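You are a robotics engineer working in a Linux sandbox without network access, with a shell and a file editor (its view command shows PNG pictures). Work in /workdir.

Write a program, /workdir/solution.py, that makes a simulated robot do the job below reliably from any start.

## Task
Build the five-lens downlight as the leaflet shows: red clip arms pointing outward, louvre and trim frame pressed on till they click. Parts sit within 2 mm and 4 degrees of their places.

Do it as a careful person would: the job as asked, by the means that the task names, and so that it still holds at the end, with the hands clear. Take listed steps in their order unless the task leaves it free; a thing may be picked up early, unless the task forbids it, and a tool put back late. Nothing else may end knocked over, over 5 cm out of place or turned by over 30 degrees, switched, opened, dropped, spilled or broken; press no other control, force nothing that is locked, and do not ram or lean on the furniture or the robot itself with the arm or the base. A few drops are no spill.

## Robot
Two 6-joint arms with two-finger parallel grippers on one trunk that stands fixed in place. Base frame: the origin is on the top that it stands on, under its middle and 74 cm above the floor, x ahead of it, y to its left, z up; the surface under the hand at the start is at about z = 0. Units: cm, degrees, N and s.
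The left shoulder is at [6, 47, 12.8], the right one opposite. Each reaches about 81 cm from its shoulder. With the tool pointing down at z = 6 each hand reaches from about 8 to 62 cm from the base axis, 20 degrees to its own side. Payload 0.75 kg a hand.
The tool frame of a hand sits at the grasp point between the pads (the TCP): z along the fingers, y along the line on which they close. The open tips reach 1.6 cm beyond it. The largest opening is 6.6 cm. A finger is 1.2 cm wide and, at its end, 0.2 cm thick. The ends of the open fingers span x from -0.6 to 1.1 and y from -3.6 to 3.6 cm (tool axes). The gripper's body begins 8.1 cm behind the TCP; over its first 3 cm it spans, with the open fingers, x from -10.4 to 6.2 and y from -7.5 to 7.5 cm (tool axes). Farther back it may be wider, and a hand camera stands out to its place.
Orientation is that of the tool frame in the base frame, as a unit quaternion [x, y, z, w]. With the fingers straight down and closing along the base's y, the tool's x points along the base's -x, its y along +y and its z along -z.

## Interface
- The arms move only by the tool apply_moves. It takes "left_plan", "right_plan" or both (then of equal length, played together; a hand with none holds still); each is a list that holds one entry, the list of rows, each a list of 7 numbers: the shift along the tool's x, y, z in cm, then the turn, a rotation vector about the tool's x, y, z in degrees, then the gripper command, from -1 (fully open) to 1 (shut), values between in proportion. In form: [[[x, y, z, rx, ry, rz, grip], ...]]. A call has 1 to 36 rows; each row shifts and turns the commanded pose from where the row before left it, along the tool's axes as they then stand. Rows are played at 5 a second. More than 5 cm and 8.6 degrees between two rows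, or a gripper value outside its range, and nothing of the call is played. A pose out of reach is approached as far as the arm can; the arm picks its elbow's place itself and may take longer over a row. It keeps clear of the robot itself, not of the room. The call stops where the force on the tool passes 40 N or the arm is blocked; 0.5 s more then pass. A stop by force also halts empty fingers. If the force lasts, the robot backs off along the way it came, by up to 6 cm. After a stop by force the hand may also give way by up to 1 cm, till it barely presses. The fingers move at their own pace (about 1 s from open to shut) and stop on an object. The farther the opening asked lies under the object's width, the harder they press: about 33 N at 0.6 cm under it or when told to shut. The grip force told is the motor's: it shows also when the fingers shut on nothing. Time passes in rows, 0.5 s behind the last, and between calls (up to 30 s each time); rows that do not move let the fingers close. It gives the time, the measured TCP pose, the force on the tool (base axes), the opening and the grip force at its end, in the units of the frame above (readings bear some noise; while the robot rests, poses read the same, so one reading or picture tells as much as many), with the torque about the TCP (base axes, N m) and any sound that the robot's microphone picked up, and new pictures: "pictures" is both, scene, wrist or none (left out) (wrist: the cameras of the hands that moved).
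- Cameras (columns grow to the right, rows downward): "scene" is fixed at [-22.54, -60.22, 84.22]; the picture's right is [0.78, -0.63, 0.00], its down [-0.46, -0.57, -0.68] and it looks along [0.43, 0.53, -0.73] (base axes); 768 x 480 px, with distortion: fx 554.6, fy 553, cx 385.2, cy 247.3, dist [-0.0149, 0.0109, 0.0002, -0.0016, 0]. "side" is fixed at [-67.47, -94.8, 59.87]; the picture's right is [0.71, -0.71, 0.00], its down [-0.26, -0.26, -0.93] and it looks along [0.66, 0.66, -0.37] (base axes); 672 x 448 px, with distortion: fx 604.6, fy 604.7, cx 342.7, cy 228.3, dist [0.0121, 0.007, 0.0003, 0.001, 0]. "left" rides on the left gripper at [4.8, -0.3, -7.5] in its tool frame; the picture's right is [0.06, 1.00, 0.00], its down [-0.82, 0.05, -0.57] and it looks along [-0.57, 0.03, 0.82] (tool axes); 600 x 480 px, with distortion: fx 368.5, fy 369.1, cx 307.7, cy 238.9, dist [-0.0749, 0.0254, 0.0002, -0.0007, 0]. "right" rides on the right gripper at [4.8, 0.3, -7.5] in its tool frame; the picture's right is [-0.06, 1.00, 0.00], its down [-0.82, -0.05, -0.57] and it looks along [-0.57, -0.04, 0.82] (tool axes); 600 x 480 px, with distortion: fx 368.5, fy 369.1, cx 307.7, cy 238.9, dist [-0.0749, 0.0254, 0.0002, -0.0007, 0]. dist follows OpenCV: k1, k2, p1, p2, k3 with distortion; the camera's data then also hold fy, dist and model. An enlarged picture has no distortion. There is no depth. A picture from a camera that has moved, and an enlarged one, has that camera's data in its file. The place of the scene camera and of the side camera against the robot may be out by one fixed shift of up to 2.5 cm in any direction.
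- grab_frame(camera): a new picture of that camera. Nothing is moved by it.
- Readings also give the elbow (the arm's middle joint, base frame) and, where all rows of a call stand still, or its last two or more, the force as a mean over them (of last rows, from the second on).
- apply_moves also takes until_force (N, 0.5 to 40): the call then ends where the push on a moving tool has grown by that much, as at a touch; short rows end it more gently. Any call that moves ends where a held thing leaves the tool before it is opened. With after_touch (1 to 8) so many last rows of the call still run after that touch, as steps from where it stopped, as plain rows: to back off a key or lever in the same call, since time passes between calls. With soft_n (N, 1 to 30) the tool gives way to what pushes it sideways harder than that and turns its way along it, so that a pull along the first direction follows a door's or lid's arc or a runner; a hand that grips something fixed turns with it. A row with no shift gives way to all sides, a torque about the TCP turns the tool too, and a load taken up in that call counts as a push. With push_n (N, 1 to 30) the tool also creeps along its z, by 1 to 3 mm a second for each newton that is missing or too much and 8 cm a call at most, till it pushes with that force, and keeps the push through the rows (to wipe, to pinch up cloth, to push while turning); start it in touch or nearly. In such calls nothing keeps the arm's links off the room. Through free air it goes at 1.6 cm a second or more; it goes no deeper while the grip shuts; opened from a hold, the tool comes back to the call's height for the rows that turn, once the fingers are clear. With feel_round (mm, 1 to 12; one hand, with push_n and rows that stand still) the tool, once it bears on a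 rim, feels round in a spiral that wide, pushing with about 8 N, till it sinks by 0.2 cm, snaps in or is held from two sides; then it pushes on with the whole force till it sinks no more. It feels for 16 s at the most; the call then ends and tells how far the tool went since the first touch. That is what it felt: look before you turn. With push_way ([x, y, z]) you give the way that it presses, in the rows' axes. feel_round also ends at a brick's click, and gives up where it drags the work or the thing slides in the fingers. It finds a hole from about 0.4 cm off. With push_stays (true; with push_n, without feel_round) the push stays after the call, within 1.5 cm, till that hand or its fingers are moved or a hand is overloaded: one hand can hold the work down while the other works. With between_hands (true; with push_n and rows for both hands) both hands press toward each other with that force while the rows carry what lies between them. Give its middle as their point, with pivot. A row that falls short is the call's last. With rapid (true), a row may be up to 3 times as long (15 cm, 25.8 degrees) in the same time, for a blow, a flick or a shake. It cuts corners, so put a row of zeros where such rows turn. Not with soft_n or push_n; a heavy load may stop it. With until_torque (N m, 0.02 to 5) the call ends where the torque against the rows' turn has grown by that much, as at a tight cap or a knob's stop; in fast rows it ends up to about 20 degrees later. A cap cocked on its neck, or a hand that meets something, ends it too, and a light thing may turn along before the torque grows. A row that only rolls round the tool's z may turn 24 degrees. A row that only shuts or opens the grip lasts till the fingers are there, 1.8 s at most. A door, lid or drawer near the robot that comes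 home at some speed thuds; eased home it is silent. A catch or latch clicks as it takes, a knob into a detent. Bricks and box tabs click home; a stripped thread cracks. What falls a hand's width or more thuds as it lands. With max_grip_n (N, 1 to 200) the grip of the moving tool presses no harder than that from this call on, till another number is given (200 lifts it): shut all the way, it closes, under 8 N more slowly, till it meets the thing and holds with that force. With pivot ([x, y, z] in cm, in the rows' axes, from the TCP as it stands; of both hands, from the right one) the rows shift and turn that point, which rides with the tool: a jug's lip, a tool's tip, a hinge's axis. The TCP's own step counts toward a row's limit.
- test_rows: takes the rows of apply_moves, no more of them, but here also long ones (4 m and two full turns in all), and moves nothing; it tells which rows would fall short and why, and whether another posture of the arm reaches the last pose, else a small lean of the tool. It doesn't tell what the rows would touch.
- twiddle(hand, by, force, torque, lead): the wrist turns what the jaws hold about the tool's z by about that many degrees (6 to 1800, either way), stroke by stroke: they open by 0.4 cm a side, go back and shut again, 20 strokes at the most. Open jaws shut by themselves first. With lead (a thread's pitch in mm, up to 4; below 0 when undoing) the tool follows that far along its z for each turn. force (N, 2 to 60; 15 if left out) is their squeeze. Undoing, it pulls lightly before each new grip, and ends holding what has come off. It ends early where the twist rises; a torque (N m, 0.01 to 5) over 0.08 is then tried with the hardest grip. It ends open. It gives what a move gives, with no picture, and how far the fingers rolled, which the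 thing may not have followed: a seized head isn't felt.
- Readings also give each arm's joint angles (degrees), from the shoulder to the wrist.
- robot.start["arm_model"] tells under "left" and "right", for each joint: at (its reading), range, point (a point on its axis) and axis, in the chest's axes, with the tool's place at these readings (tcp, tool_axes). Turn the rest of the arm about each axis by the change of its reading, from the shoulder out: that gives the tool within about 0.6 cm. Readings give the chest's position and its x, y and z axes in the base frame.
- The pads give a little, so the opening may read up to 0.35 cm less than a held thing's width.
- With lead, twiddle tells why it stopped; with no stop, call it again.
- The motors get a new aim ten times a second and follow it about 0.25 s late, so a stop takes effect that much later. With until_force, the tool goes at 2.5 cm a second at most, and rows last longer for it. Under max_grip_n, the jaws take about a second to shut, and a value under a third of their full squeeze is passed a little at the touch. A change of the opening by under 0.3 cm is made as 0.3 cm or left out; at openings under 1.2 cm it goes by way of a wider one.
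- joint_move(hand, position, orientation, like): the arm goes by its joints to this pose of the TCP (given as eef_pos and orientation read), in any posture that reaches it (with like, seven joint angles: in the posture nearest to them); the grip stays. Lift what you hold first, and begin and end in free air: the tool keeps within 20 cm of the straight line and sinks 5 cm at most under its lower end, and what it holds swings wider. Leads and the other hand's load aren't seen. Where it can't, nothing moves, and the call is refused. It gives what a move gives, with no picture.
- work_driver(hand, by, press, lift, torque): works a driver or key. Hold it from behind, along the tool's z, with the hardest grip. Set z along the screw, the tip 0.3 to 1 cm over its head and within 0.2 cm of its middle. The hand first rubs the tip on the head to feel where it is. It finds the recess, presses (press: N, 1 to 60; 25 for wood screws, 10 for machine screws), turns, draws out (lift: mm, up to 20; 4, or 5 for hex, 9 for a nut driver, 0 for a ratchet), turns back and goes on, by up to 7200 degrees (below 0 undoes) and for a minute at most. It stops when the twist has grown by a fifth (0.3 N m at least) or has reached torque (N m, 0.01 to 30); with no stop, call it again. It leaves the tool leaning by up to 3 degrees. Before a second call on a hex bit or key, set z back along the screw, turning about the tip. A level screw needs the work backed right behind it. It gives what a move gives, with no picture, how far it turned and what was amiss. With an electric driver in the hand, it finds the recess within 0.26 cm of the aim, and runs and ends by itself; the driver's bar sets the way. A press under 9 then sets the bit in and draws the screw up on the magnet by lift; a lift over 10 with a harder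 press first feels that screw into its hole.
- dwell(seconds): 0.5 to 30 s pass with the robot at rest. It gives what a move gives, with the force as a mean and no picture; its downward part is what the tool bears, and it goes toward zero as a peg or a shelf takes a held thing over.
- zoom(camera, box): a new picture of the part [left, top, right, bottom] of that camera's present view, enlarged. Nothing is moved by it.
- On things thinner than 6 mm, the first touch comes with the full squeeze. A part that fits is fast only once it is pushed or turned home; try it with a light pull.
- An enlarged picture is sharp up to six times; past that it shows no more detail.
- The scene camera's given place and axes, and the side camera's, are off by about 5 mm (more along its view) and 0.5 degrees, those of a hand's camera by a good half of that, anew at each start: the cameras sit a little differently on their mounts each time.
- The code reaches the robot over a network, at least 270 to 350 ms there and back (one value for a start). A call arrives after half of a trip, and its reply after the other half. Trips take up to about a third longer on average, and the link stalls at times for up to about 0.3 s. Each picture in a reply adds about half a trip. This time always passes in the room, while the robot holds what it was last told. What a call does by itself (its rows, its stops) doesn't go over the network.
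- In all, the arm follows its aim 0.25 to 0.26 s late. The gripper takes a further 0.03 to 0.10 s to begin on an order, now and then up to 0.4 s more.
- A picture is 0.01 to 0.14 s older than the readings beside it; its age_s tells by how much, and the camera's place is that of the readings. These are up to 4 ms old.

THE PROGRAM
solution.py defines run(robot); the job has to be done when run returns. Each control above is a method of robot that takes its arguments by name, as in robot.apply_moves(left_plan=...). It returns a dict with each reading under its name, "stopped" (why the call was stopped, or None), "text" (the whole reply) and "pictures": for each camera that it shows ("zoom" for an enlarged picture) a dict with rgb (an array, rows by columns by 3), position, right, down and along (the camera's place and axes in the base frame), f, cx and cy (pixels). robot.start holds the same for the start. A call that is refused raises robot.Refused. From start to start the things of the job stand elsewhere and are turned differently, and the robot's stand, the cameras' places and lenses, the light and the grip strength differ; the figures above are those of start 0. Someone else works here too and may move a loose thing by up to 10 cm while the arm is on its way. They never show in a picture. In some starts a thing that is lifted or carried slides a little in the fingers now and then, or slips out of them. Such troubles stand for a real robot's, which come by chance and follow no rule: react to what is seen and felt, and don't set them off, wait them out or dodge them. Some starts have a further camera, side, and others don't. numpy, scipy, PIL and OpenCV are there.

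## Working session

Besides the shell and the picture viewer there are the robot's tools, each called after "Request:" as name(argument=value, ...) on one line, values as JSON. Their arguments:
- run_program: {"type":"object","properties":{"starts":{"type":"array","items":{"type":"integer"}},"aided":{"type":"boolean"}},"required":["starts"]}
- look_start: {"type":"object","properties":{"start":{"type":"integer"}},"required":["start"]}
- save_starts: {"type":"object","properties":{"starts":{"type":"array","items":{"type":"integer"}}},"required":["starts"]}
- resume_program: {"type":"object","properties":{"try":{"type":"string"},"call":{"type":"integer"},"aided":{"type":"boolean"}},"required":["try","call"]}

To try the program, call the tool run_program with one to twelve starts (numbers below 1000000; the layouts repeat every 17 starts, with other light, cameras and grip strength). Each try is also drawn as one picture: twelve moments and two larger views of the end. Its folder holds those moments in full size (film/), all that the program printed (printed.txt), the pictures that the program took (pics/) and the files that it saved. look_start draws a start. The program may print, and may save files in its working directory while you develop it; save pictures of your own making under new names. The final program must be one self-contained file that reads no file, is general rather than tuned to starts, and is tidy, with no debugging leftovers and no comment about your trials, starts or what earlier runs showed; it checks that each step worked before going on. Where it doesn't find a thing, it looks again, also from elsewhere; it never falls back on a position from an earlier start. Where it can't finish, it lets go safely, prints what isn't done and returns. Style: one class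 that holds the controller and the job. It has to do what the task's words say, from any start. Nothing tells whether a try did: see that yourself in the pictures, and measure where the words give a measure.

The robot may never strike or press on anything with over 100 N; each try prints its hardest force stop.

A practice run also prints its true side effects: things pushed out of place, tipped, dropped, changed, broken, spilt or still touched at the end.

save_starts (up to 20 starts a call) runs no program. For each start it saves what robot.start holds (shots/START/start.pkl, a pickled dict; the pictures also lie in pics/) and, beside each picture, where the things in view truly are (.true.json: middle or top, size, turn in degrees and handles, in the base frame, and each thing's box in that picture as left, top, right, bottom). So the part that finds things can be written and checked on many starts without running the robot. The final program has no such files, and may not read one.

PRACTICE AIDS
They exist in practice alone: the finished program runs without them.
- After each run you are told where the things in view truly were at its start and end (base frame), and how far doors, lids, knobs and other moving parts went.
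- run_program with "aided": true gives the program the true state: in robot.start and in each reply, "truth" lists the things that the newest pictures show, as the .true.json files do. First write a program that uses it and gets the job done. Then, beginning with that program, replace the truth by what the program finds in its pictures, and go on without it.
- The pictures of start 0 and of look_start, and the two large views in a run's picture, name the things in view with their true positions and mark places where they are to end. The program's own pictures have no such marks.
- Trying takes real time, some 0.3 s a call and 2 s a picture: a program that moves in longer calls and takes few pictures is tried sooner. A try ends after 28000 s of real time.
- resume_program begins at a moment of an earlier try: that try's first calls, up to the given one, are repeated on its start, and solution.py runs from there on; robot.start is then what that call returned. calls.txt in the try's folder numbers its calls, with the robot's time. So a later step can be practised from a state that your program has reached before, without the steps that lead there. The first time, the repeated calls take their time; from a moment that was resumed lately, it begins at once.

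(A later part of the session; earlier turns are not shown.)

```bash
cd /workdir && cat dev/src/c_vision.py dev/src/d_search.py
```

```text
# ----------------------------------------------------------------------- vision

OPPONENTS = np.array([[1, 1, 1], [-3, 6, -3], [3, 0, -3]], np.float32) / 3


def camera_pose(picture):
    axes = np.array([picture["right"], picture["down"], picture["along"]]).T
    camera = shift(*picture["position"])
    camera[:3, :3] = Rotation.from_matrix(axes).as_matrix()
    return camera


def make_view(picture, camera):
    """A picture with its camera's pose and a mask of the pixels that may be used."""
    rgb = np.asarray(picture["rgb"], np.float32)
    free = np.zeros(rgb.shape[:2], np.uint8)
    free[3:-3, 3:-3] = 1
    soft = cv2.GaussianBlur(rgb, (0, 0), 2.2) @ OPPONENTS.T
    slopes = np.stack([cv2.Sobel(soft, -1, 1, 0), cv2.Sobel(soft, -1, 0, 1)], 2) / 8
    return SimpleNamespace(
        camera=camera, rgb=cv2.GaussianBlur(rgb, (0, 0), 0.7), free=free, classes=None,
        slopes=slopes / (norm(slopes, axis=(2, 3), keepdims=True) + 4),
        focal=np.array([picture["f"], picture.get("fy", picture["f"])]),
        centre=np.array([picture["cx"], picture["cy"]]), lens=picture.get("dist", np.zeros(5)))


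def project(view, points):
    """Pixels of points in the base frame; those behind the camera fall far outside."""
    x, y, z = np.moveaxis((points - view.camera[:3, 3]) @ view.camera[:3, :3], -1, 0)
    z = np.maximum(z, 1e-3)
    x, y = x / z, y / z
    k1, k2, p1, p2 = view.lens[:4]
    r2 = np.minimum(x * x + y * y, 2.0)
    gain = 1 + k1 * r2 + k2 * r2 * r2
    flat = np.stack([x * gain + 2 * p1 * x * y + p2 * (r2 + 2 * x * x),
                     y * gain + 2 * p2 * x * y + p1 * (r2 + 2 * y * y)], -1)
    return np.clip(flat, -20, 20) * view.focal + view.centre


def pixel_index(view, pixels):
    """Row and column of each pixel, held within the picture."""
    rows, columns = view.free.shape
    return (np.clip(pixels[..., 1] + 0.5, 0, rows - 1).astype(int),
            np.clip(pixels[..., 0] + 0.5, 0, columns - 1).astype(int))


def shows(view, points):
    return view.free[pixel_index(view, project(view, points))] > 0


def masked(view, solids, margin=4):
    """The view without the pixels that convex solids (corners in the base frame) cover."""
    free = view.free.copy()
    for corners in solids:
        points = np.linspace(corners[:, None], corners, 5).reshape(-1, 3)
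        points = points[(points - view.camera[:3, 3]) @ view.camera[:3, 2] > 1]
        if len(points):
            hull = cv2.convexHull(project(view, points).round().astype(np.int32))
            cv2.fillConvexPoly(free, hull, 0)
            cv2.polylines(free, [hull], True, 0, 2 * margin)
    return SimpleNamespace(**{**vars(view), "free": free, "classes": None})


def outline(view, shape, pose, others=()):
    """The edge points of a shape that the view should show, with their steps in colour."""
    eye = view.camera[:3, 3]
    sight = shape.points - carry(inv(pose), eye[None])
    first, second = ((normal * sight).sum(1) < 0 for normal in shape.normals)
    sharp = (shape.normals[0] * shape.normals[1]).sum(1) < 0.6
    index = np.flatnonzero((first != second) | (first & sharp))
    in_picture = shows(view, carry(pose, shape.points[index]))
    index = index[in_picture]
    rays = carry(pose, shape.points[index]) - eye
    across = np.cross(rays, shape.tangents[index] @ pose[:3, :3].T)
    broadside = norm(across, axis=1) > 0.2 * norm(rays, axis=1)
    across *= (norm(rays, axis=1) / (norm(across, axis=1) + 1e-9) / view.focal[0])[:, None]
    pairs = np.vstack([rays + across, rays - across])
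    depth = np.full(len(pairs), np.inf)
    colour = np.tile(0.8 * PALETTE[GREEN], (len(pairs), 1))
    for thing, where in [(shape, pose), *others]:
        reach, face = cast(thing, where, eye, pairs)
        nearer = reach < depth
        depth[nearer], face = reach[nearer], face[nearer]
        shadow = 32 * (1 - np.maximum(thing.planes[face, :3] @ where[2, :3], 0))
        colour[nearer] = PALETTE[thing.colours[face]] - shadow[:, None]
    step = np.subtract(*np.split(colour, 2))
    shown = np.abs(np.minimum(*np.split(depth, 2)) - 1) < 0.02
    keep = shown & broadside & (norm(step, axis=1) > 8)
    index, spots = index[keep], rays[keep] + eye
    pixels = project(view, spots)
    along = project(view, spots + 1e-3 * shape.tangents[index] @ pose[:3, :3].T) - pixels
    normal = along[:, ::-1] * [1, -1] / norm(along, axis=1)[:, None]
    normal *= np.sign(((project(view, spots + across[keep]) - pixels) * normal).sum(1))[:, None]
    contrast = step[keep] @ OPPONENTS.T
    return SimpleNamespace(points=shape.points[index], normal=normal, share=in_picture.mean(),
                           hue=contrast / norm(contrast, axis=1)[:, None],
                           weight=np.clip(norm(contrast, axis=1) / 120, 0.2, 1))


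def edge_offsets(view, edges, pixels, reach):
    """How far along its normal each expected edge is found, and how strong it is there."""
    span = np.arange(-reach - 1, reach + 1.01, 0.5)
    lines = (pixels[:, None] + edges.normal[:, None] * span[:, None]).astype(np.float32)
    profile = cv2.remap(view.rgb, lines, None, cv2.INTER_LINEAR, borderMode=cv2.BORDER_REPLICATE)
    slope = profile[:, 2:] - profile[:, :-2]
    size, hue = norm(slope, axis=2), slope @ OPPONENTS.T
    alike = (hue * edges.hue[:, None]).sum(2) > 0.1 * norm(hue, axis=2)
    before, here, after = size[:, :-2], size[:, 1:-1], size[:, 2:]
    peak = (here >= after) & (here > before) & alike[:, 1:-1]
    peak &= view.free[pixel_index(view, lines[:, 2:-2])] > 0
    score = peak * np.sqrt(here) * np.exp(-(span[2:-2] / reach) ** 2)
    best = np.arange(len(score)), score.argmax(1)
    bend = before[best] - 2 * here[best] + after[best] - 1e-6
    offset = span[2:-2][best[1]] + 0.25 * np.clip((before[best] - after[best]) / bend, -1, 1)
    return offset, np.clip((here[best] - 2) / (1 + 0.08 * profile.mean((1, 2))), 0, 1) * peak[best]


def fit(view, shape, pose, others=(), reaches=(7, 5, 4, 3, 2, 2), spread=(2.0, 4.0)):
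    """Fit a pose to the picture's edges.  It strays from the given one by about spread
    (cm, degrees) where they say little.  Support is the share of edges that were found."""
    start, prior = pose, np.repeat(spread, 3) ** -2.0
    for reach in reaches:
        edges = outline(view, shape, pose, others)
        if len(edges.points) < 12:
            return SimpleNamespace(pose=start, support=0.0, share=0.0)
        spots = carry(pose, edges.points)
        pixels = project(view, spots)
        offset, strength = edge_offsets(view, edges, pixels, reach)
        slide = ((project(view, spots + 1e-4 * np.eye(3)[:, None]) - pixels) * edges.normal).sum(2).T
        rates = np.c_[slide, np.radians(np.cross(spots - pose[:3, 3], slide))] * 1e4
        step, home = np.zeros(6), between(pose, start)
        for tolerance in (1.0, 0.6, 0.4, 0.3, 0.3):
            miss = (offset - rates @ step) / (reach * tolerance)
            weight = edges.weight * strength / (1 + miss ** 2) ** 2 / reach
            information = rates.T @ (rates * weight[:, None])
            step = np.linalg.solve(information + np.diag(prior), rates.T @ (weight * offset) + prior * home)
        pose = moved(pose, step)
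    found = strength * np.exp(-(offset - rates @ step) ** 2)
    return SimpleNamespace(pose=pose, support=found @ edges.weight / edges.weight.sum(),
                           share=edges.share, covariance=inv(information + np.diag(prior) / 100))


def align(view, shape, pose, reach, others=()):
    """Slide a pose across the picture, by up to reach pixels, to where its edges match best.
    Returns the score and the pose."""
    edges = outline(view, shape, pose, others)
    if len(edges.points) < 12:
        return -1.0, pose
    steps = np.array(list(product(range(-(reach // 3) * 3, reach + 1, 3), repeat=2)))
    some = np.linspace(0, len(edges.points) - 1, 120).astype(int)
    spots, weight = carry(pose, edges.points[some]), edges.weight[some]
    index = pixel_index(view, project(view, spots) + steps[:, None])
    wanted = edges.normal[some, :, None] * edges.hue[some, None]
    match = np.where(view.free[index] > 0, np.einsum("snij,nij->sn", view.slopes[index], wanted), 0.1)
    score = match @ weight / weight.sum() - 0.03 * (steps ** 2).sum(1) / reach ** 2
    middle = spots.mean(0)
    rates = project(view, middle + 1e-3 * view.camera[:3, :2].T) - project(view, middle)
    slide = view.camera[:3, :2] @ np.linalg.solve(rates.T * 1e3, steps[score.argmax()])
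    return score.max(), shift(*slide) @ pose


def variants(view, pose, headings=(0,), depths=(0,), slides=(0,)):
    """The pose turned, moved by shares of its distance from the camera, and slid lengthwise."""
    sight = pose[:3, 3] - view.camera[:3, 3]
    return [shift(*sight * depth) @ pose @ shift(slide) @ turn(Z, heading)
            for heading, depth, slide in product(headings, depths, slides)]


def locate(view, shape, guesses, reach, others=(), keep=3, **options):
    """The best fit that the most promising guesses lead to."""
    ranked = sorted((align(view, shape, guess, reach, others) for guess in guesses), key=lambda a: -a[0])
    fits = [fit(view, shape, pose, others, **options) for _, pose in ranked[:keep]]
    return max(fits, key=lambda found: found.support + 0.1 * found.share)


# ---------------------------------------------------------- searching the table

CELL = 0.3
UNSEEN = 0.55
TABLE_X, TABLE_Y = np.meshgrid(np.arange(-24, 68, CELL), np.arange(-66, 62, CELL), indexing="ij")


def colour_classes(view):
    """How much each pixel looks like each colour, with the green mat as white balance."""
    red, green, blue = np.moveaxis(view.rgb, -1, 0)
    mat = (green > 1.25 * red) & (green > 1.08 * blue) & (green > 40)
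    balance = PALETTE[GREEN] / np.median(view.rgb[mat], 0) if mat.mean() > 0.01 else 1.0
    red, green, blue = np.moveaxis(view.rgb * np.float32(balance), -1, 0)
    light = (red + green + blue) / 3
    greenness = (green - np.maximum(red, blue)) / (light + 10)
    warmth = ((red + green) / 2 - blue) / (light + 10)
    redness = (red - green) / (light + 10)

    def ramp(value, start, end):
        return np.clip((value - start) / (end - start), 0, 1)

    classes = np.zeros((len(PALETTE),) + light.shape, np.float32)
    classes[GREEN] = ramp(greenness, 0.06, 0.13) * ramp(light, 15, 30)
    plain = 1 - classes[GREEN]
    classes[WHITE] = plain * ramp(light, 125, 185) * ramp(warmth, 0.26, 0.16)
    classes[BLACK] = plain * ramp(light, 90, 55)
    classes[BEIGE] = ramp(warmth, 0.08, 0.16) * ramp(light, 95, 135) * ramp(redness, 0.4, 0.25)
    classes[YELLOW] = ramp(warmth, 0.14, 0.4) * ramp(light, 100, 140) * ramp(redness, 0.6, 0.4)
    classes[RED] = ramp(redness, 0.25, 0.55) * ramp((green - blue) / (light + 10), 0.5, 0.35)
    classes[GREY] = plain * ramp(light, 50, 75) * ramp(light, 200, 170) * ramp(np.abs(warmth), 0.18, 0.1)
    return classes


def classes_of(view):
    if view.classes is None:
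        view.classes, view.maps = colour_classes(view), {}
        view.classes[:, view.free == 0] = UNSEEN
    return view.classes


def table_map(view, height):
    """The view's colour classes laid out on the table's grid, for things of that height.
    Cells that the view does not show hold a middling value."""
    classes, level = classes_of(view), round(height / 0.6)
    if level not in view.maps:
        grid = np.stack([TABLE_X, TABLE_Y, np.full(TABLE_X.shape, level * 0.6)], -1)
        rows, columns = pixel_index(view, project(view, grid))
        view.maps[level] = np.ascontiguousarray(classes[:, rows, columns])
    return view.maps[level]


def template(shape):
    """Points on a shape's top by colour, and a ring of points on the ground round it."""
    size = (shape.high - shape.low)[:2]
    spacing = np.sqrt(size.prod() / 500)
    axes = [np.arange(low + spacing / 2, high, spacing) for low, high in zip(shape.low[:2], shape.high)]
    eye = np.array([0, 0, 500.0])
    rays = np.stack(np.meshgrid(*axes, [0.0]), -1).reshape(-1, 3) - eye
    reach, face = cast(shape, np.eye(4), eye, rays)
    hit = np.isfinite(reach)
    spots, colours = eye + rays[hit] * reach[hit, None], shape.colours[face[hit]]
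    groups = {colour: spots[colours == colour] for colour in set(colours) - {STEEL, SHADE}}
    groups = {colour: points[np.linspace(0, len(points) - 1, 37).astype(int)]
              for colour, points in groups.items() if len(points) > 8}
    circle = cone(1, 1, 0, 0)[:20, None, :2] * (0.45 + 0.01 * size.max())
    rim = cv2.convexHull(np.float32(shape.corners[:, :2] + circle).reshape(-1, 2))[:, 0]
    rim = np.vstack([rim, rim[:1]])
    run = np.r_[0, np.cumsum(norm(np.diff(rim, axis=0), axis=1))]
    marks = np.linspace(0, run[-1], 36, endpoint=False)
    ring = np.c_[np.interp(marks, run, rim[:, 0]), np.interp(marks, run, rim[:, 1]), 0 * marks]
    return groups, ring, np.bincount(colours, minlength=len(PALETTE))[list(groups)].argmax()


def spot(view, shape, headings, count, kit=None, height=0.0):
    """The places (score, pose) where a shape's top and the ground round it match the view
    best.  The ground is the green mat, or the grey kitting board at the pose kit."""
    groups, ring, largest = template(shape)
    groups = {colour: points + [0, 0, height] for colour, points in groups.items()}
    main = list(groups)[largest]
    on_kit = 0.0
    if kit is not None:
        local = carry(inv(kit), np.stack([TABLE_X, TABLE_Y, 0 * TABLE_X], -1))
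        on_kit = (np.abs(local) < shape_of("kit").high + 3).all(-1)
    levels = [table_map(view, z) for z in (0, height + shape.high[2])]
    ground = np.max([np.maximum(level[GREEN], level[GREY] * on_kit) for level in levels], 0)
    ground = ground.astype(np.float32)
    width = int((shape.high - shape.low)[:2].min() / CELL)
    present = table_map(view, groups[main][:, 2].min())[main]
    likely = cv2.blur(np.float32((present > 0.4) & (present != np.float32(UNSEEN))), (width, width)) > 0.15
    likely &= cv2.blur(np.float32(ground > UNSEEN + 0.1), (2 * width + 6,) * 2) > 0.2
    stride = 1 + (width > 30) * 2
    likely[np.arange(likely.shape[0]) % stride > 0] = False
    likely[:, np.arange(likely.shape[1]) % stride > 0] = False
    cells = np.flatnonzero(likely)

    def mean_over(points, heading, layers):
        steps = np.round(carry(turn(Z, heading), points)[:, :2] / CELL).astype(int) @ [ground.shape[1], 1]
        return np.mean([layer.take(cells + step, mode="clip") for step, layer in zip(steps, layers)], 0)

    scores = np.zeros((len(headings), len(cells)))
    for row, heading in zip(scores, headings):
        inside = [mean_over(points, heading, [table_map(view, z)[colour] for z in points[:, 2]])
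                  for colour, points in groups.items()]
        row[:] = (inside[largest] + np.mean(inside, 0)) / 2 * mean_over(ring, heading, [ground] * len(ring))
    x, y, best, found = TABLE_X.flat[cells], TABLE_Y.flat[cells], scores.max(0), []
    while len(found) < count and best.max(initial=0) > 0.1:
        i = best.argmax()
        found.append((best[i], standing(x[i], y[i], headings[scores[:, i].argmax()], height)))
        best[np.hypot(x - x[i], y - y[i]) < max(2.0, 0.6 * shape.high[0])] = 0
    return found


def grounded(view, pose, height):
    """The pose slid along the line of sight to a height, and levelled."""
    eye = view.camera[:3, 3]
    x, y, _ = eye + (pose[:3, 3] - eye) * (eye[2] - height) / (eye[2] - pose[2, 3])
    return standing(x, y, heading_of(pose), height)


def colour_match(view, shape, pose):
    """How well the least matching colour on a shape's top shows in the view."""
    matches = []
    for colour, points in template(shape)[0].items():
        spots = carry(pose, points)
        rows, columns = pixel_index(view, project(view, spots[shows(view, spots)]))
        matches.append(classes_of(view)[colour, rows, columns].sum() / (len(rows) + 1))
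    return min(matches)


def find_long(view, shape, kit=None, others=(), height=0.0, symmetric=True):
    """The best fit of a long thing anywhere in the view, or None."""
    fits = []
    for score, pose in spot(view, shape, np.arange(0, 180, 6), 2, kit, height):
        if score > 0.3:
            cut = not shows(view, carry(pose, shape.corners * 1.15)).all()
            guesses = variants(view, pose, (0,) if symmetric else (0, 180), (-0.05, 0, 0.05),
                               (-PITCH, 0, PITCH) if cut else (0,))
            fits.append(locate(view, shape, guesses, 9, others))
    fits = [found for found in fits if found.support > 0.6 and found.share > 0.45
            and colour_match(view, shape, found.pose) > 0.25]
    return max(fits, key=lambda found: found.support, default=None)


# Small parts are first spotted by a mark: its shape, and where it is on the part.
MARKS = {"lens": (make_shape([(cone(1.1, 1.1, 1.5, 1.6), WHITE)]), (0, 0, 1.4)),
         "clip": (make_shape([(cone(0.65, 0.65, 0.5, 0.6), RED)]), (2.7, 0, 0.6))}
# How they may lie: the usual way first.
ATTITUDES = {"lens": [np.eye(4), turn(Y, 56)],
             "clip": [turn(Y, 31), turn(Y, 10), turn(X, 90), turn(X, -90)]}


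def find_small(view, kind, place, others=()):
    """The best fit of a lens or a clip whose mark is near place, a point on its ground."""
    best = None
    for attitude in ATTITUDES[kind]:
        lying = resting(kind, attitude)
        lying[:2, 3] -= carry(lying, np.array([MARKS[kind][1]]))[0, :2]
        headings = np.arange(0, 360, 20 if tilt_of(attitude) else 360)
        found = locate(view, shape_of(kind), shift(*place) @ turn(Z, headings) @ lying, 9, others,
                       reaches=(5, 4, 3, 2, 2), spread=(0.7, 3))
        if best is None or found.support > best.support + 0.06:
            best = found
        if best.support > 0.85:
            break
    return best
```

```bash
cd /workdir && cat dev/src/e_motion.py dev/src/f_sight.py
```

```text
# ------------------------------------------------------------- controller and job

SIDE_WALL, FRONT_WALL = 60.0, 64.0  # the arms keep inside these
MAST_BALLS = np.array([[0, 0, 2.5, 6.0]] + [[-0.27 * z, 0, z, 3.8] for z in range(8, 70, 4)])
FOOT_BALLS = np.array([[x, y, z, r] for x, y, _ in SHOULDER.values() for z, r in ((0, 8), (11, 6))])
PARKED = {"left": standing(32, 44, 180, 22), "right": standing(32, -47, 180, 22)}
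SITE_BALLS = np.array([[x, 0, 2, 3.2 if abs(x) < 8 else 2.0] for x in range(-10, 11, 2)])
APPROACH = 9.0  # a part is first looked at from this far above its grasp
PLAY = 1.3  # the fingers open this much wider than the part
HOVER = 3.0  # a part is lined up this far above its seat


def sidestep(kind):
    """How far a held part must move aside for the camera to see what is below it."""
    return 2.0 + 0.75 * WIDTH[kind]


@dataclass(eq=False)
class Thing:
    """Something on the table.  A part has a pose in the hand while it is held, and
    a seat in the body's frame once it is fitted."""
    kind: str
    pose: np.ndarray
    in_hand: np.ndarray = None
    seat: np.ndarray = None
    seen_by: str = None  # the hand that has last seen it from close by


class Setback(Exception):
    """An attempt went wrong in a way that another attempt may put right."""


class Downlight:
    """Drives the two arms and builds the downlight step by step."""

    def __init__(self, robot):
        self.robot = robot
        self.state = robot.start
        self.random = np.random.default_rng(0)
        self.offsets = {hand: np.zeros(6) for hand in HANDS}  # true joint angles less read ones
        self.doubt = {hand: np.diag([0.5, 0.6, 0.8, 2.5, 2.5, 3.0]) ** 2 for hand in HANDS}
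        self.aim = {hand: self.joints(hand) for hand in HANDS}  # commanded joint angles
        self.slack = {hand: np.zeros(6) for hand in HANDS}
        self.opening = {hand: FULL_GAP for hand in HANDS}
        self.mount = {}
        self.held = {hand: None for hand in HANDS}
        self.things = []
        self.last_seen = []  # where to look first for something that has gone missing
        self.product = shape_of("body")  # the body with all that has been fitted to it

    # ---- readings

    def joints(self, hand):
        tool = shift(*self.state[f"{hand}_eef_pos"])
        tool[:3, :3] = Rotation.from_quat(self.state[f"{hand}_orientation"]).as_matrix()
        return posture(hand, tool @ TOOL_TO_PINCH) + self.offsets[hand]

    def pose(self, hand):
        return hand_pose(hand, self.joints(hand))

    def gap(self, hand):
        return self.state[f"{hand}_finger_gap"]

    # ---- moving

    def rows(self, hand, postures):
        commands = np.array([self.aim[hand], *postures]) - self.offsets[hand]
        tools = hand_pose(hand, commands) @ inv(TOOL_TO_PINCH)
        grip = 1 - 2 * self.opening[hand] / FULL_GAP
        return [[*map(float, seen_from(a, b)), grip] for a, b in zip(tools, tools[1:])]

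    def play(self, hand, postures, rest=1, **options):
        """Lead the command through postures.  Returns False if the call was cut short."""
        postures = list(postures)
        postures += [postures[-1] if postures else self.aim[hand]] * rest
        for first in range(0, len(postures), 36):
            batch = postures[first:first + 36]
            lag = self.aim[hand] - self.joints(hand)
            plan = {f"{hand}_plan": [self.rows(hand, batch)]}
            self.state = self.robot.apply_moves(**plan, **options)
            if self.state["stopped"] or "out of reach" in self.state["text"]:
                self.aim[hand], self.slack[hand] = self.joints(hand), np.zeros(6)
                return False
            self.aim[hand] = batch[-1]
            taken_up = batch[-1] - self.joints(hand) - lag
            self.slack[hand] = np.clip(self.slack[hand] + taken_up, -DEAD_BAND, DEAD_BAND)
        return True

    def lead(self, hand, change):
        """What each joint's command needs in addition to get over its friction."""
        share = np.clip(np.abs(change) / [0.04, 0.08, 0.08, 0.08, 0.08, 0.12], 0, 1) ** 2
        return share * (DEAD_BAND * np.sign(change) - self.slack[hand]) * [1, 1, 1, 0, 0, 1]

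    def glide(self, hand, goal, pace=1.5, rest=1, **options):
        """Move the measured pose along a straight line to goal, pace cm to a row."""
        here = self.pose(hand)
        step = between(here, goal)
        count = int(max(norm(step[:3]) / pace, norm(step[3:]) / (3 * pace))) + 1
        line = np.array([moved(here, step * n / count) for n in range(1, count + 1)])
        changes = posture(hand, line) - self.joints(hand)
        if np.isnan(changes).any() or np.abs(np.diff(changes, axis=0, prepend=0)).max() > 30:
            return False
        return self.play(hand, self.aim[hand] + self.lead(hand, changes[-1]) + changes, rest, **options)

    def nudge(self, hand, error):
        """One small move that takes out an error, above all in x, y and heading."""
        weights = np.array([30, 30, 10, 1, 1, 5.0])
        rates = jacobian(hand, self.joints(hand)) * weights[:, None]
        change = np.linalg.solve(rates.T @ rates + np.diag([1, 8, 4, 1, 1, 0.2]), rates.T @ (weights * error))
        return self.play(hand, [self.aim[hand] + self.lead(hand, change) + change * [1, 1, 1, 0.8, 0.8, 1]])

    def settle(self, hand, goal, within=0.06, tries=8):
        """Nudge the hand until it rests on goal.  Returns whether it does."""
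        for _ in range(tries):
            error = between(self.pose(hand), goal)
            if norm(error[:2]) < within and np.all(
                    np.abs(error[2:]) < np.array([0.0, 0.7, 0.7, 0.1]) + 2 * within):
                return True
            error[2:5] -= np.clip(error[2:5], [-0.04, -0.4, -0.4], [0.04, 0.4, 0.4])
            if norm(error[:3]) > 2 or norm(error[3:]) > 6 or not self.nudge(hand, error):
                return False
        return False

    def reach(self, hand, goal, within=0.15, pace=1.5):
        """Glide to goal and settle there."""
        if not self.glide(hand, goal, pace):
            raise Setback("the arm was stopped")
        self.settle(hand, goal, within)
        if norm(between(self.pose(hand), goal)[:3]) > 0.3 + 2 * within:
            raise Setback("the arm fell short")

    def set_opening(self, hand, opening):
        self.opening[hand] = float(np.clip(opening, 0, FULL_GAP))
        self.play(hand, [], rest=2)

    # ---- keeping clear

    def clearance(self, balls, ignore=(), floor=0.0):
        """Least distance from balls to the table and the things on it."""
        centres, radii = balls[..., :3], balls[..., 3]
        room = centres[..., 2] - floor
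        for thing in self.things:
            if thing not in ignore and thing not in self.held.values():
                for planes in bounds_of(thing.kind):
                    planes = planes @ inv(thing.pose)
                    room = np.minimum(room, (centres @ planes[:, :3].T + planes[:, 3]).max(-1))
        return (room - radii).min(-1)

    def arm_room(self, hand, joints, extra=None, ignore=(), floor=0.0, other_parked=False):
        """Least distance from an arm to the room, the things and the rest of the robot."""
        result = np.full(joints.shape[:-1], -9.0)
        possible = joint_room(hand, joints - self.offsets[hand]) >= 0
        balls = arm_balls(hand, joints[possible], extra)
        other = HANDS[hand == "left"]
        other_joints = posture(other, PARKED[other]) if other_parked else self.joints(other)
        trunk = np.vstack([MAST_BALLS, arm_balls(other, other_joints, finger_balls(5)[::8])])
        room = self.clearance(balls, ignore, floor)
        room = np.minimum(room, ([FRONT_WALL, SIDE_WALL] - balls[..., :2] - balls[..., 3:]).min((-1, -2)))
        for mine, fixed in ((balls, trunk), (balls[..., len(UPPER_ARM_BALLS) + 1:, :], FOOT_BALLS)):
            square = ((mine[..., :3] ** 2).sum(-1)[..., None] + (fixed[:, :3] ** 2).sum(-1)
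                      - 2 * mine[..., :3] @ fixed[:, :3].T)
            apart = np.sqrt(np.maximum(square, 0)) - mine[..., 3:] - fixed[:, 3]
            room = np.minimum(room, apart.min((-1, -2)))
        result[possible] = room
        return result

    def load_balls(self, hand):
        """Balls round the fingertips and round what they hold, with a margin."""
        balls = np.array([[0, side * self.gap(hand) / 2, z, 1.5] for side in SIDES for z in (1, 5)])
        part = self.held[hand]
        return np.vstack([balls, placed_balls(part.in_hand, part_balls(part.kind))]) if part else balls

    def routes(self, hand, start, end):
        """Lists of postures that lead clear of everything from start to end, shortest first."""
        extra = self.load_balls(hand)

        def room(joints):
            return self.arm_room(hand, joints, extra, floor=2.5)

        def clear(a, b):
            line = room(np.linspace(a, b, int(np.abs(b - a).max() / 3) + 3))
            return line.min() >= min(0.5, line[0] - 0.3, line[-1] - 0.3)

        start = np.clip(start, *(np.add(limit[hand], self.offsets[hand]) + margin
                                 for limit, margin in ((JOINT_LOW, 0.01), (JOINT_HIGH, -0.01))))
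        if clear(start, end):
            yield [end]
        middle = (start + end) / 2
        for size in (8, 20, 40):
            detours = middle + self.random.normal(size=(120, 6)) * size * [1, 1, 1, 0.6, 0.6, 2]
            detours = detours[room(detours) > 2]
            for via in detours[np.argsort(norm(detours - middle, axis=1))][:25]:
                if clear(start, via) and clear(via, end):
                    yield [via, end]
        for _ in range(150):
            vias = np.array([start, end]) + self.random.normal(size=(2, 6)) * [15, 20, 25, 10, 20, 30]
            if room(vias).min() > 2 and clear(start, vias[0]) and clear(*vias) and clear(vias[1], end):
                yield [*vias, end]

    @staticmethod
    def path(hand, corners, pace):
        """Postures along straight joint moves, with the hand no more than pace cm apart."""
        postures = []
        for a, b in zip(corners, corners[1:]):
            time = np.linspace(0, 1, 41)
            line = hand_pose(hand, a + (b - a) * time[:, None])
            steps = np.array([between(p, q) for p, q in zip(line, line[1:])])
            cost = np.maximum((norm(steps[:, :3], axis=1) + 0.03 * norm(steps[:, 3:], axis=1)) / pace,
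                              norm(steps[:, 3:], axis=1) / 7.5)
            total = np.r_[0, np.cumsum(cost + 1e-6)]
            marks = np.cumsum([0.4, 0.7] + [1.0] * int(max(total[-1] - 1, 0)) + [0.7, 0.35])
            share = np.interp(marks / marks[-1] * total[-1], total, time)
            postures += list(a + (b - a) * share[:, None])
        return postures

    def passable(self, hand, postures):
        """Whether the robot's own check lets the hand follow postures."""
        stride = len(postures) // 35 + 1
        rows = self.rows(hand, postures[::-1][::stride][::-1])
        try:
            return "fall short" not in self.robot.test_rows(**{f"{hand}_plan": [rows]})["text"]
        except self.robot.Refused:
            return False

    def travel(self, hand, goal):
        """Bring the hand through free air to goal.  Returns whether it got there."""
        start, end = self.aim[hand], posture(hand, goal)
        if joint_room(hand, end - self.offsets[hand]) < 0:
            return False
        for _, route in zip(range(6), self.routes(hand, start, end)):
            postures = self.path(hand, [start, *route], 3.0 if self.held[hand] else 4.5)
            if self.passable(hand, postures):
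                if not self.play(hand, postures, rest=2):
                    return False
                last = end - [start, *route][-2]
                self.slack[hand] = np.where(np.abs(last) > 2, DEAD_BAND * np.sign(last), self.slack[hand])
                return True
        return False

    def park(self, hand):
        there = norm(between(self.pose(hand), PARKED[hand]) / [1, 1, 1, 3, 3, 3]) < 6
        return there or self.travel(hand, PARKED[hand])

    def make_way_for(self, hand):
        if not self.park(HANDS[hand == "left"]):
            raise Setback("the other arm could not make way")

    # ---- seeing

    def grab(self, hand):
        """A picture from a hand's camera, with the readings that go with it."""
        self.play(hand, [], pictures="wrist")
        return self.state["pictures"][hand]

    def calibrate(self, hand):
        """Find from the look of the fingertips where the camera sits on the hand."""
        picture = self.grab(hand)
        mount, gap = inv(self.pose(hand)) @ camera_pose(picture), self.gap(hand)
        view = masked(make_view(picture, mount), [finger_corners(gap, side, 3.2, 7.2) for side in SIDES])
        fingers = make_shape(painted(DARK, [finger_corners(gap, side, 0, 4) for side in SIDES]), 0.05)
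        found = locate(view, fingers, variants(view, np.eye(4), depths=(-0.05, 0, 0.05)), 21,
                       spread=(1.0, 0.01))
        self.mount[hand] = inv(found.pose) @ mount if found.support > 0.5 else mount
        return found.support > 0.5

    def view(self, hand, picture, load=False):
        """A hand's picture without what the robot hides; with load, what it holds stays in."""
        pose, gap, part = self.pose(hand), self.gap(hand), self.held[hand]
        view = make_view(picture, pose @ self.mount[hand])
        view = masked(view, [carry(pose, finger_corners(width, side, *stretch)) for side in SIDES
                             for width, stretch in ((gap, (0, 7.2)), (gap + 1, (3, 7.2)), (gap + 3, (4, 7.2)))], 3)
        if part and not load:
            view = masked(view, [carry(pose @ part.in_hand, shape_of(part.kind).corners)], 7)
        return view

    def look(self, hand):
        return self.view(hand, self.grab(hand))

    def known(self, kind):
        """The things of a kind that are known and not yet fitted."""
        return [thing for thing in self.things if thing.kind == kind and thing.seat is None]

    def assembly(self):
        return [thing for thing in self.things if thing.kind == "body" or thing.seat is not None]

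    def shape(self, thing):
        return self.product if thing.kind == "body" else shape_of(thing.kind)

    def neighbours(self, thing):
        """Shapes and poses of the things that may show beside or in front of a thing."""
        return [(self.shape(other), other.pose) for other in self.things
                if other is not thing and other.seat is None and other.kind != "leaflet"
                and other not in self.held.values() and norm((other.pose - thing.pose)[:2, 3])
                < self.shape(other).high[0] + self.shape(thing).high[0] + 2]

    def note(self, kind, pose, thing=None):
        """Record where a thing is.  What is fitted to the body goes with it."""
        if thing is None and kind not in SMALL:
            thing = next(iter(self.known(kind)), None)
        if thing is None:
            thing = Thing(kind, pose)
            self.things.append(thing)
        thing.pose = pose
        if kind == "body":
            for part in self.things:
                if part.seat is not None:
                    part.pose = pose @ part.seat
        return thing

    def level(self, hand, fits):
        """Learn a hand's joint offsets from fits of things that lie flat on the table."""
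        doubt = self.doubt[hand] + np.diag([0.05, 0.1, 0.1, 0.25, 0.25, 0.2]) ** 2
        rates, change = jacobian(hand, self.joints(hand)), np.zeros(6)
        for found in fits:
            lever = (found.pose - self.pose(hand))[:3, 3]
            effect = np.vstack([rates[2] + np.radians(np.cross(rates[3:].T, lever)[:, 2]), rates[3:5]])
            flat = standing(*found.pose[:2, 3], heading_of(found.pose))
            miss = between(found.pose, flat)[2:5] - effect @ change
            noise = 4 * found.covariance[2:5, 2:5] + np.diag([0.15, 0.8, 0.8]) ** 2
            weight = inv(effect @ doubt @ effect.T + noise)
            if miss @ weight @ miss < 16:
                gain = doubt @ effect.T @ weight
                change, doubt = change + gain @ miss, doubt - gain @ effect @ doubt
        self.doubt[hand] = doubt
        self.offsets[hand], self.aim[hand] = self.offsets[hand] + change, self.aim[hand] + change

    def find_leaflet(self, view, guesses):
        found = locate(view, shape_of("leaflet"), guesses, 27, keep=5, spread=(3, 2))
        if found.support > 0.5 and found.share > 0.2:
            self.note("leaflet", grounded(view, found.pose, 0.0))

    def take_stock(self, hand):
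        """Look through a hand's camera and bring the list of things up to date."""
        picture = self.grab(hand)
        view, before = self.view(hand, picture), self.pose(hand)
        taken = [thing.kind for thing in self.things if thing.seat is not None or thing in self.held.values()]
        shapes = {kind: self.product if kind == "body" else shape_of(kind)
                  for kind in ("kit", "body", "carrier", "louvre", "trim") if kind not in taken}
        fits = {kind: find_long(view, shape, symmetric=kind not in ("kit", "body") or shape is shape_of("body"))
                for kind, shape in shapes.items()}
        fits = {kind: found for kind, found in fits.items() if found}
        self.level(hand, fits.values())
        change = self.pose(hand) @ inv(before)
        seen = [self.note(kind, change @ found.pose) for kind, found in fits.items()]

        view = self.view(hand, picture)
        for leaflet in self.known("leaflet"):
            if shows(view, carry(leaflet.pose, np.linspace([0, -21, 0], [0, 21, 0], 20))).mean() > 0.4:
                self.find_leaflet(view, variants(view, leaflet.pose, (-4, 0, 4), slides=(-3, 0, 3)))
            view = masked(view, [carry(leaflet.pose, shape_of("leaflet").corners)])
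        view = masked(view, [box(-1, 1, -1, 1, -1, 1) * 0.8 * ball[3] + ball[:3] for ball in MAST_BALLS[:10]])
        kit = next((thing.pose for thing in self.known("kit")), None)
        under = [] if kit is None else [(shape_of("kit"), kit)]
        if "board" not in taken:
            found = find_long(view, shape_of("board"), kit, under, 1.5)
            seen += [self.note("board", found.pose)] if found else []
        for kind in SMALL:
            seen += self.note_small(view, kind, kit, under)
        for thing in list(self.things):
            if thing.kind in SEATS and thing.seat is None and thing not in seen + list(self.held.values()):
                if shows(view, carry(thing.pose, part_balls(thing.kind)[:, None, :3]
                                     + box(-1, 1, -1, 1, 0, 0)).reshape(-1, 3)).mean() > 0.9:
                    self.things.remove(thing)
        return seen

    def note_small(self, view, kind, kit, under):
        """Record the loose lenses or clips that a view shows, and return them."""
        large = [thing for thing in self.things if thing.kind not in (kind, "kit", "leaflet", "lens")
                 or thing.seat is not None]
        seen = []
        for score, mark in spot(view, MARKS[kind][0], [0], 24, kit):
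            x, y = mark[:2, 3]
            covered = any((planes @ inv(thing.pose) @ [x, y, thing.pose[2, 3] + 0.1, 1]).max() < 0.3
                          for thing in large if thing not in self.held.values()
                          for planes in bounds_of(thing.kind))
            if score < 0.35 or covered:
                continue
            on_kit = kit is not None and np.all(np.abs(inv(kit) @ [x, y, 0, 1])[:2] < shape_of("kit").high[:2])
            found = find_small(view, kind, (x, y, 0.6 * on_kit), under)
            if found.support < {"lens": 0.66, "clip": 0.5}[kind] or found.share < 0.7:
                continue
            distance = {thing: norm((thing.pose - found.pose)[:2, 3]) for thing in self.known(kind)
                        if thing not in self.held.values()}
            if all(distance[thing] > 1.5 for thing in seen):
                near = [thing for thing in distance if distance[thing] < 3.5 and thing not in seen]
                seen.append(self.note(kind, found.pose, min(near, key=distance.get, default=None)))
        return seen

    def track(self, view, thing, reach=15, spread=(1.0, 3.0)):
        """Fit a thing close to where it is expected."""
        found = locate(view, self.shape(thing), variants(view, thing.pose, (-2, 0, 2), (-0.03, 0, 0.03)),
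                       reach, self.neighbours(thing), keep=2, spread=spread)
        if found.support < 0.5:
            raise Setback(f"the {thing.kind} is not where it was")
        return found.pose

    def check_hold(self, hand, picture):
        """See how the hand holds its part."""
        part, pose = self.held[hand], self.pose(hand)
        if self.gap(hand) < WIDTH[part.kind] - 0.6:
            raise Setback(f"the {part.kind} is not in the fingers")
        view, shape = self.view(hand, picture, load=True), self.shape(part)
        found = fit(view, shape, pose @ part.in_hand, spread=(0.4, 3.0))
        if found.support < 0.7:
            guesses = [pose @ turn(Y, pitch) @ shift(x, 0, z) @ part.in_hand
                       for pitch in (-20, -10, -4, 0, 4, 10, 20) for x in (-1, 0, 1) for z in (-0.5, 0)]
            found = max(found, locate(view, shape, guesses, 15, spread=(0.4, 3.0)), key=lambda f: f.support)
        if found.support < 0.45:
            raise Setback(f"the {part.kind} is not seen in the fingers")
        part.in_hand = inv(pose) @ found.pose

    # ---- searching

    def vantages(self, hand, target, distance, across=False):
        """Hand poses from which the camera sees the pose target, the most convenient first.
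        With across, the target's length lies across the picture, above the fingertips."""
        angles = np.array(list(product(range(0, 360, 15), (-5, 10, 20, 30, 40))), float)
        slant = target @ turn(Z, angles[:, 0]) @ turn(Y, angles[:, 1])
        poses = slant @ shift(z=distance) @ turn(Y, -12 if across else -20) @ shift(-4.4, 0, -9.15)
        joints = posture(hand, poses)
        room = self.arm_room(hand, joints, self.load_balls(hand), floor=4.0)
        sight = carry(slant, np.array([[0, 0, z] for z in np.linspace(4, distance, 12)]))
        hidden = (norm(sight[:, :, None] - MAST_BALLS[:, :3], axis=-1) < MAST_BALLS[:, 3]).any((1, 2))
        cost = (np.abs(np.nan_to_num(joints) - self.joints(hand)).max(1) / 6 + 40 * hidden
                + np.abs(angles[:, 1] - 10 - 10 * across) - 2 * np.minimum(room, 4)
                + across * 60 * np.cos(np.radians(angles[:, 0])) ** 2)
        return [poses[i] for i in np.argsort(cost) if room[i] > 1]

    def face(self, hand, target, distance, across=False):
        """Bring a hand's camera to where it sees target.  Returns whether that worked."""
        self.make_way_for(hand)
        if not self.held[hand]:
            self.opening[hand] = FULL_GAP
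        return any(self.travel(hand, pose) for pose in self.vantages(hand, target, distance, across)[:3])

    def hints(self, kinds):
        """Places where the scene camera shows something like these parts."""
        for hand in HANDS:
            self.park(hand)
        picture = self.robot.grab_frame(camera="scene")["pictures"]["scene"]
        view, places = make_view(picture, camera_pose(picture)), []
        kit = next((thing.pose for thing in self.known("kit")), None)
        for kind in kinds:
            shape, headings = (MARKS[kind][0], [0]) if kind in SMALL else (shape_of(kind), np.arange(0, 180, 6))
            spots = [pose[:2, 3] for score, pose in spot(view, shape, headings, 20, kit) if score > 0.3]
            places += [place for place in spots if self.clearance(np.array([[*place, 1, 0]]), floor=-9) > 4][:3]
        return places

    def missing(self, wanted):
        return [kind for kind in dict.fromkeys(wanted) if len(self.known(kind)) < wanted.count(kind)]

    def search(self, wanted, near=()):
        """Look until the wanted kinds of part are known: near the given places, where the
        scene camera hints, and then all over the table."""
        def places():
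            yield from near
            yield from self.hints(self.missing(wanted))
            for side, x, y in product(SIDES, (45, 25, 5), (42, 24, 6)):
                yield np.array([x, side * y]) + self.random.uniform(-3, 3, 2)

        for x, y in places() if self.missing(wanted) else ():
            hand = next((hand for hand in HANDS if self.held[hand]), HANDS[int(y < 0)])
            if self.face(hand, shift(x, y), 34):
                self.take_stock(hand)
            if not self.missing(wanted):
                break
        return not self.missing(wanted)

    def survey(self):
        """Find the leaflet, calibrate both hands and look the table over."""
        picture = self.state["pictures"]["scene"]
        self.find_leaflet(make_view(picture, camera_pose(picture)), [
            standing(*place) for place in product(range(25, 60, 10), range(-20, 21, 10), range(-14, 15, 7))])
        for hand in HANDS:
            self.park(hand)
            self.calibrate(hand)
        for hand, side in zip(HANDS[::-1], SIDES[::-1]):
            for x, y in ((34, 30), (14, 26), (8, 8), (30, 6)):
                if self.face(hand, shift(x, side * y), 42):
                    self.take_stock(hand)
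```

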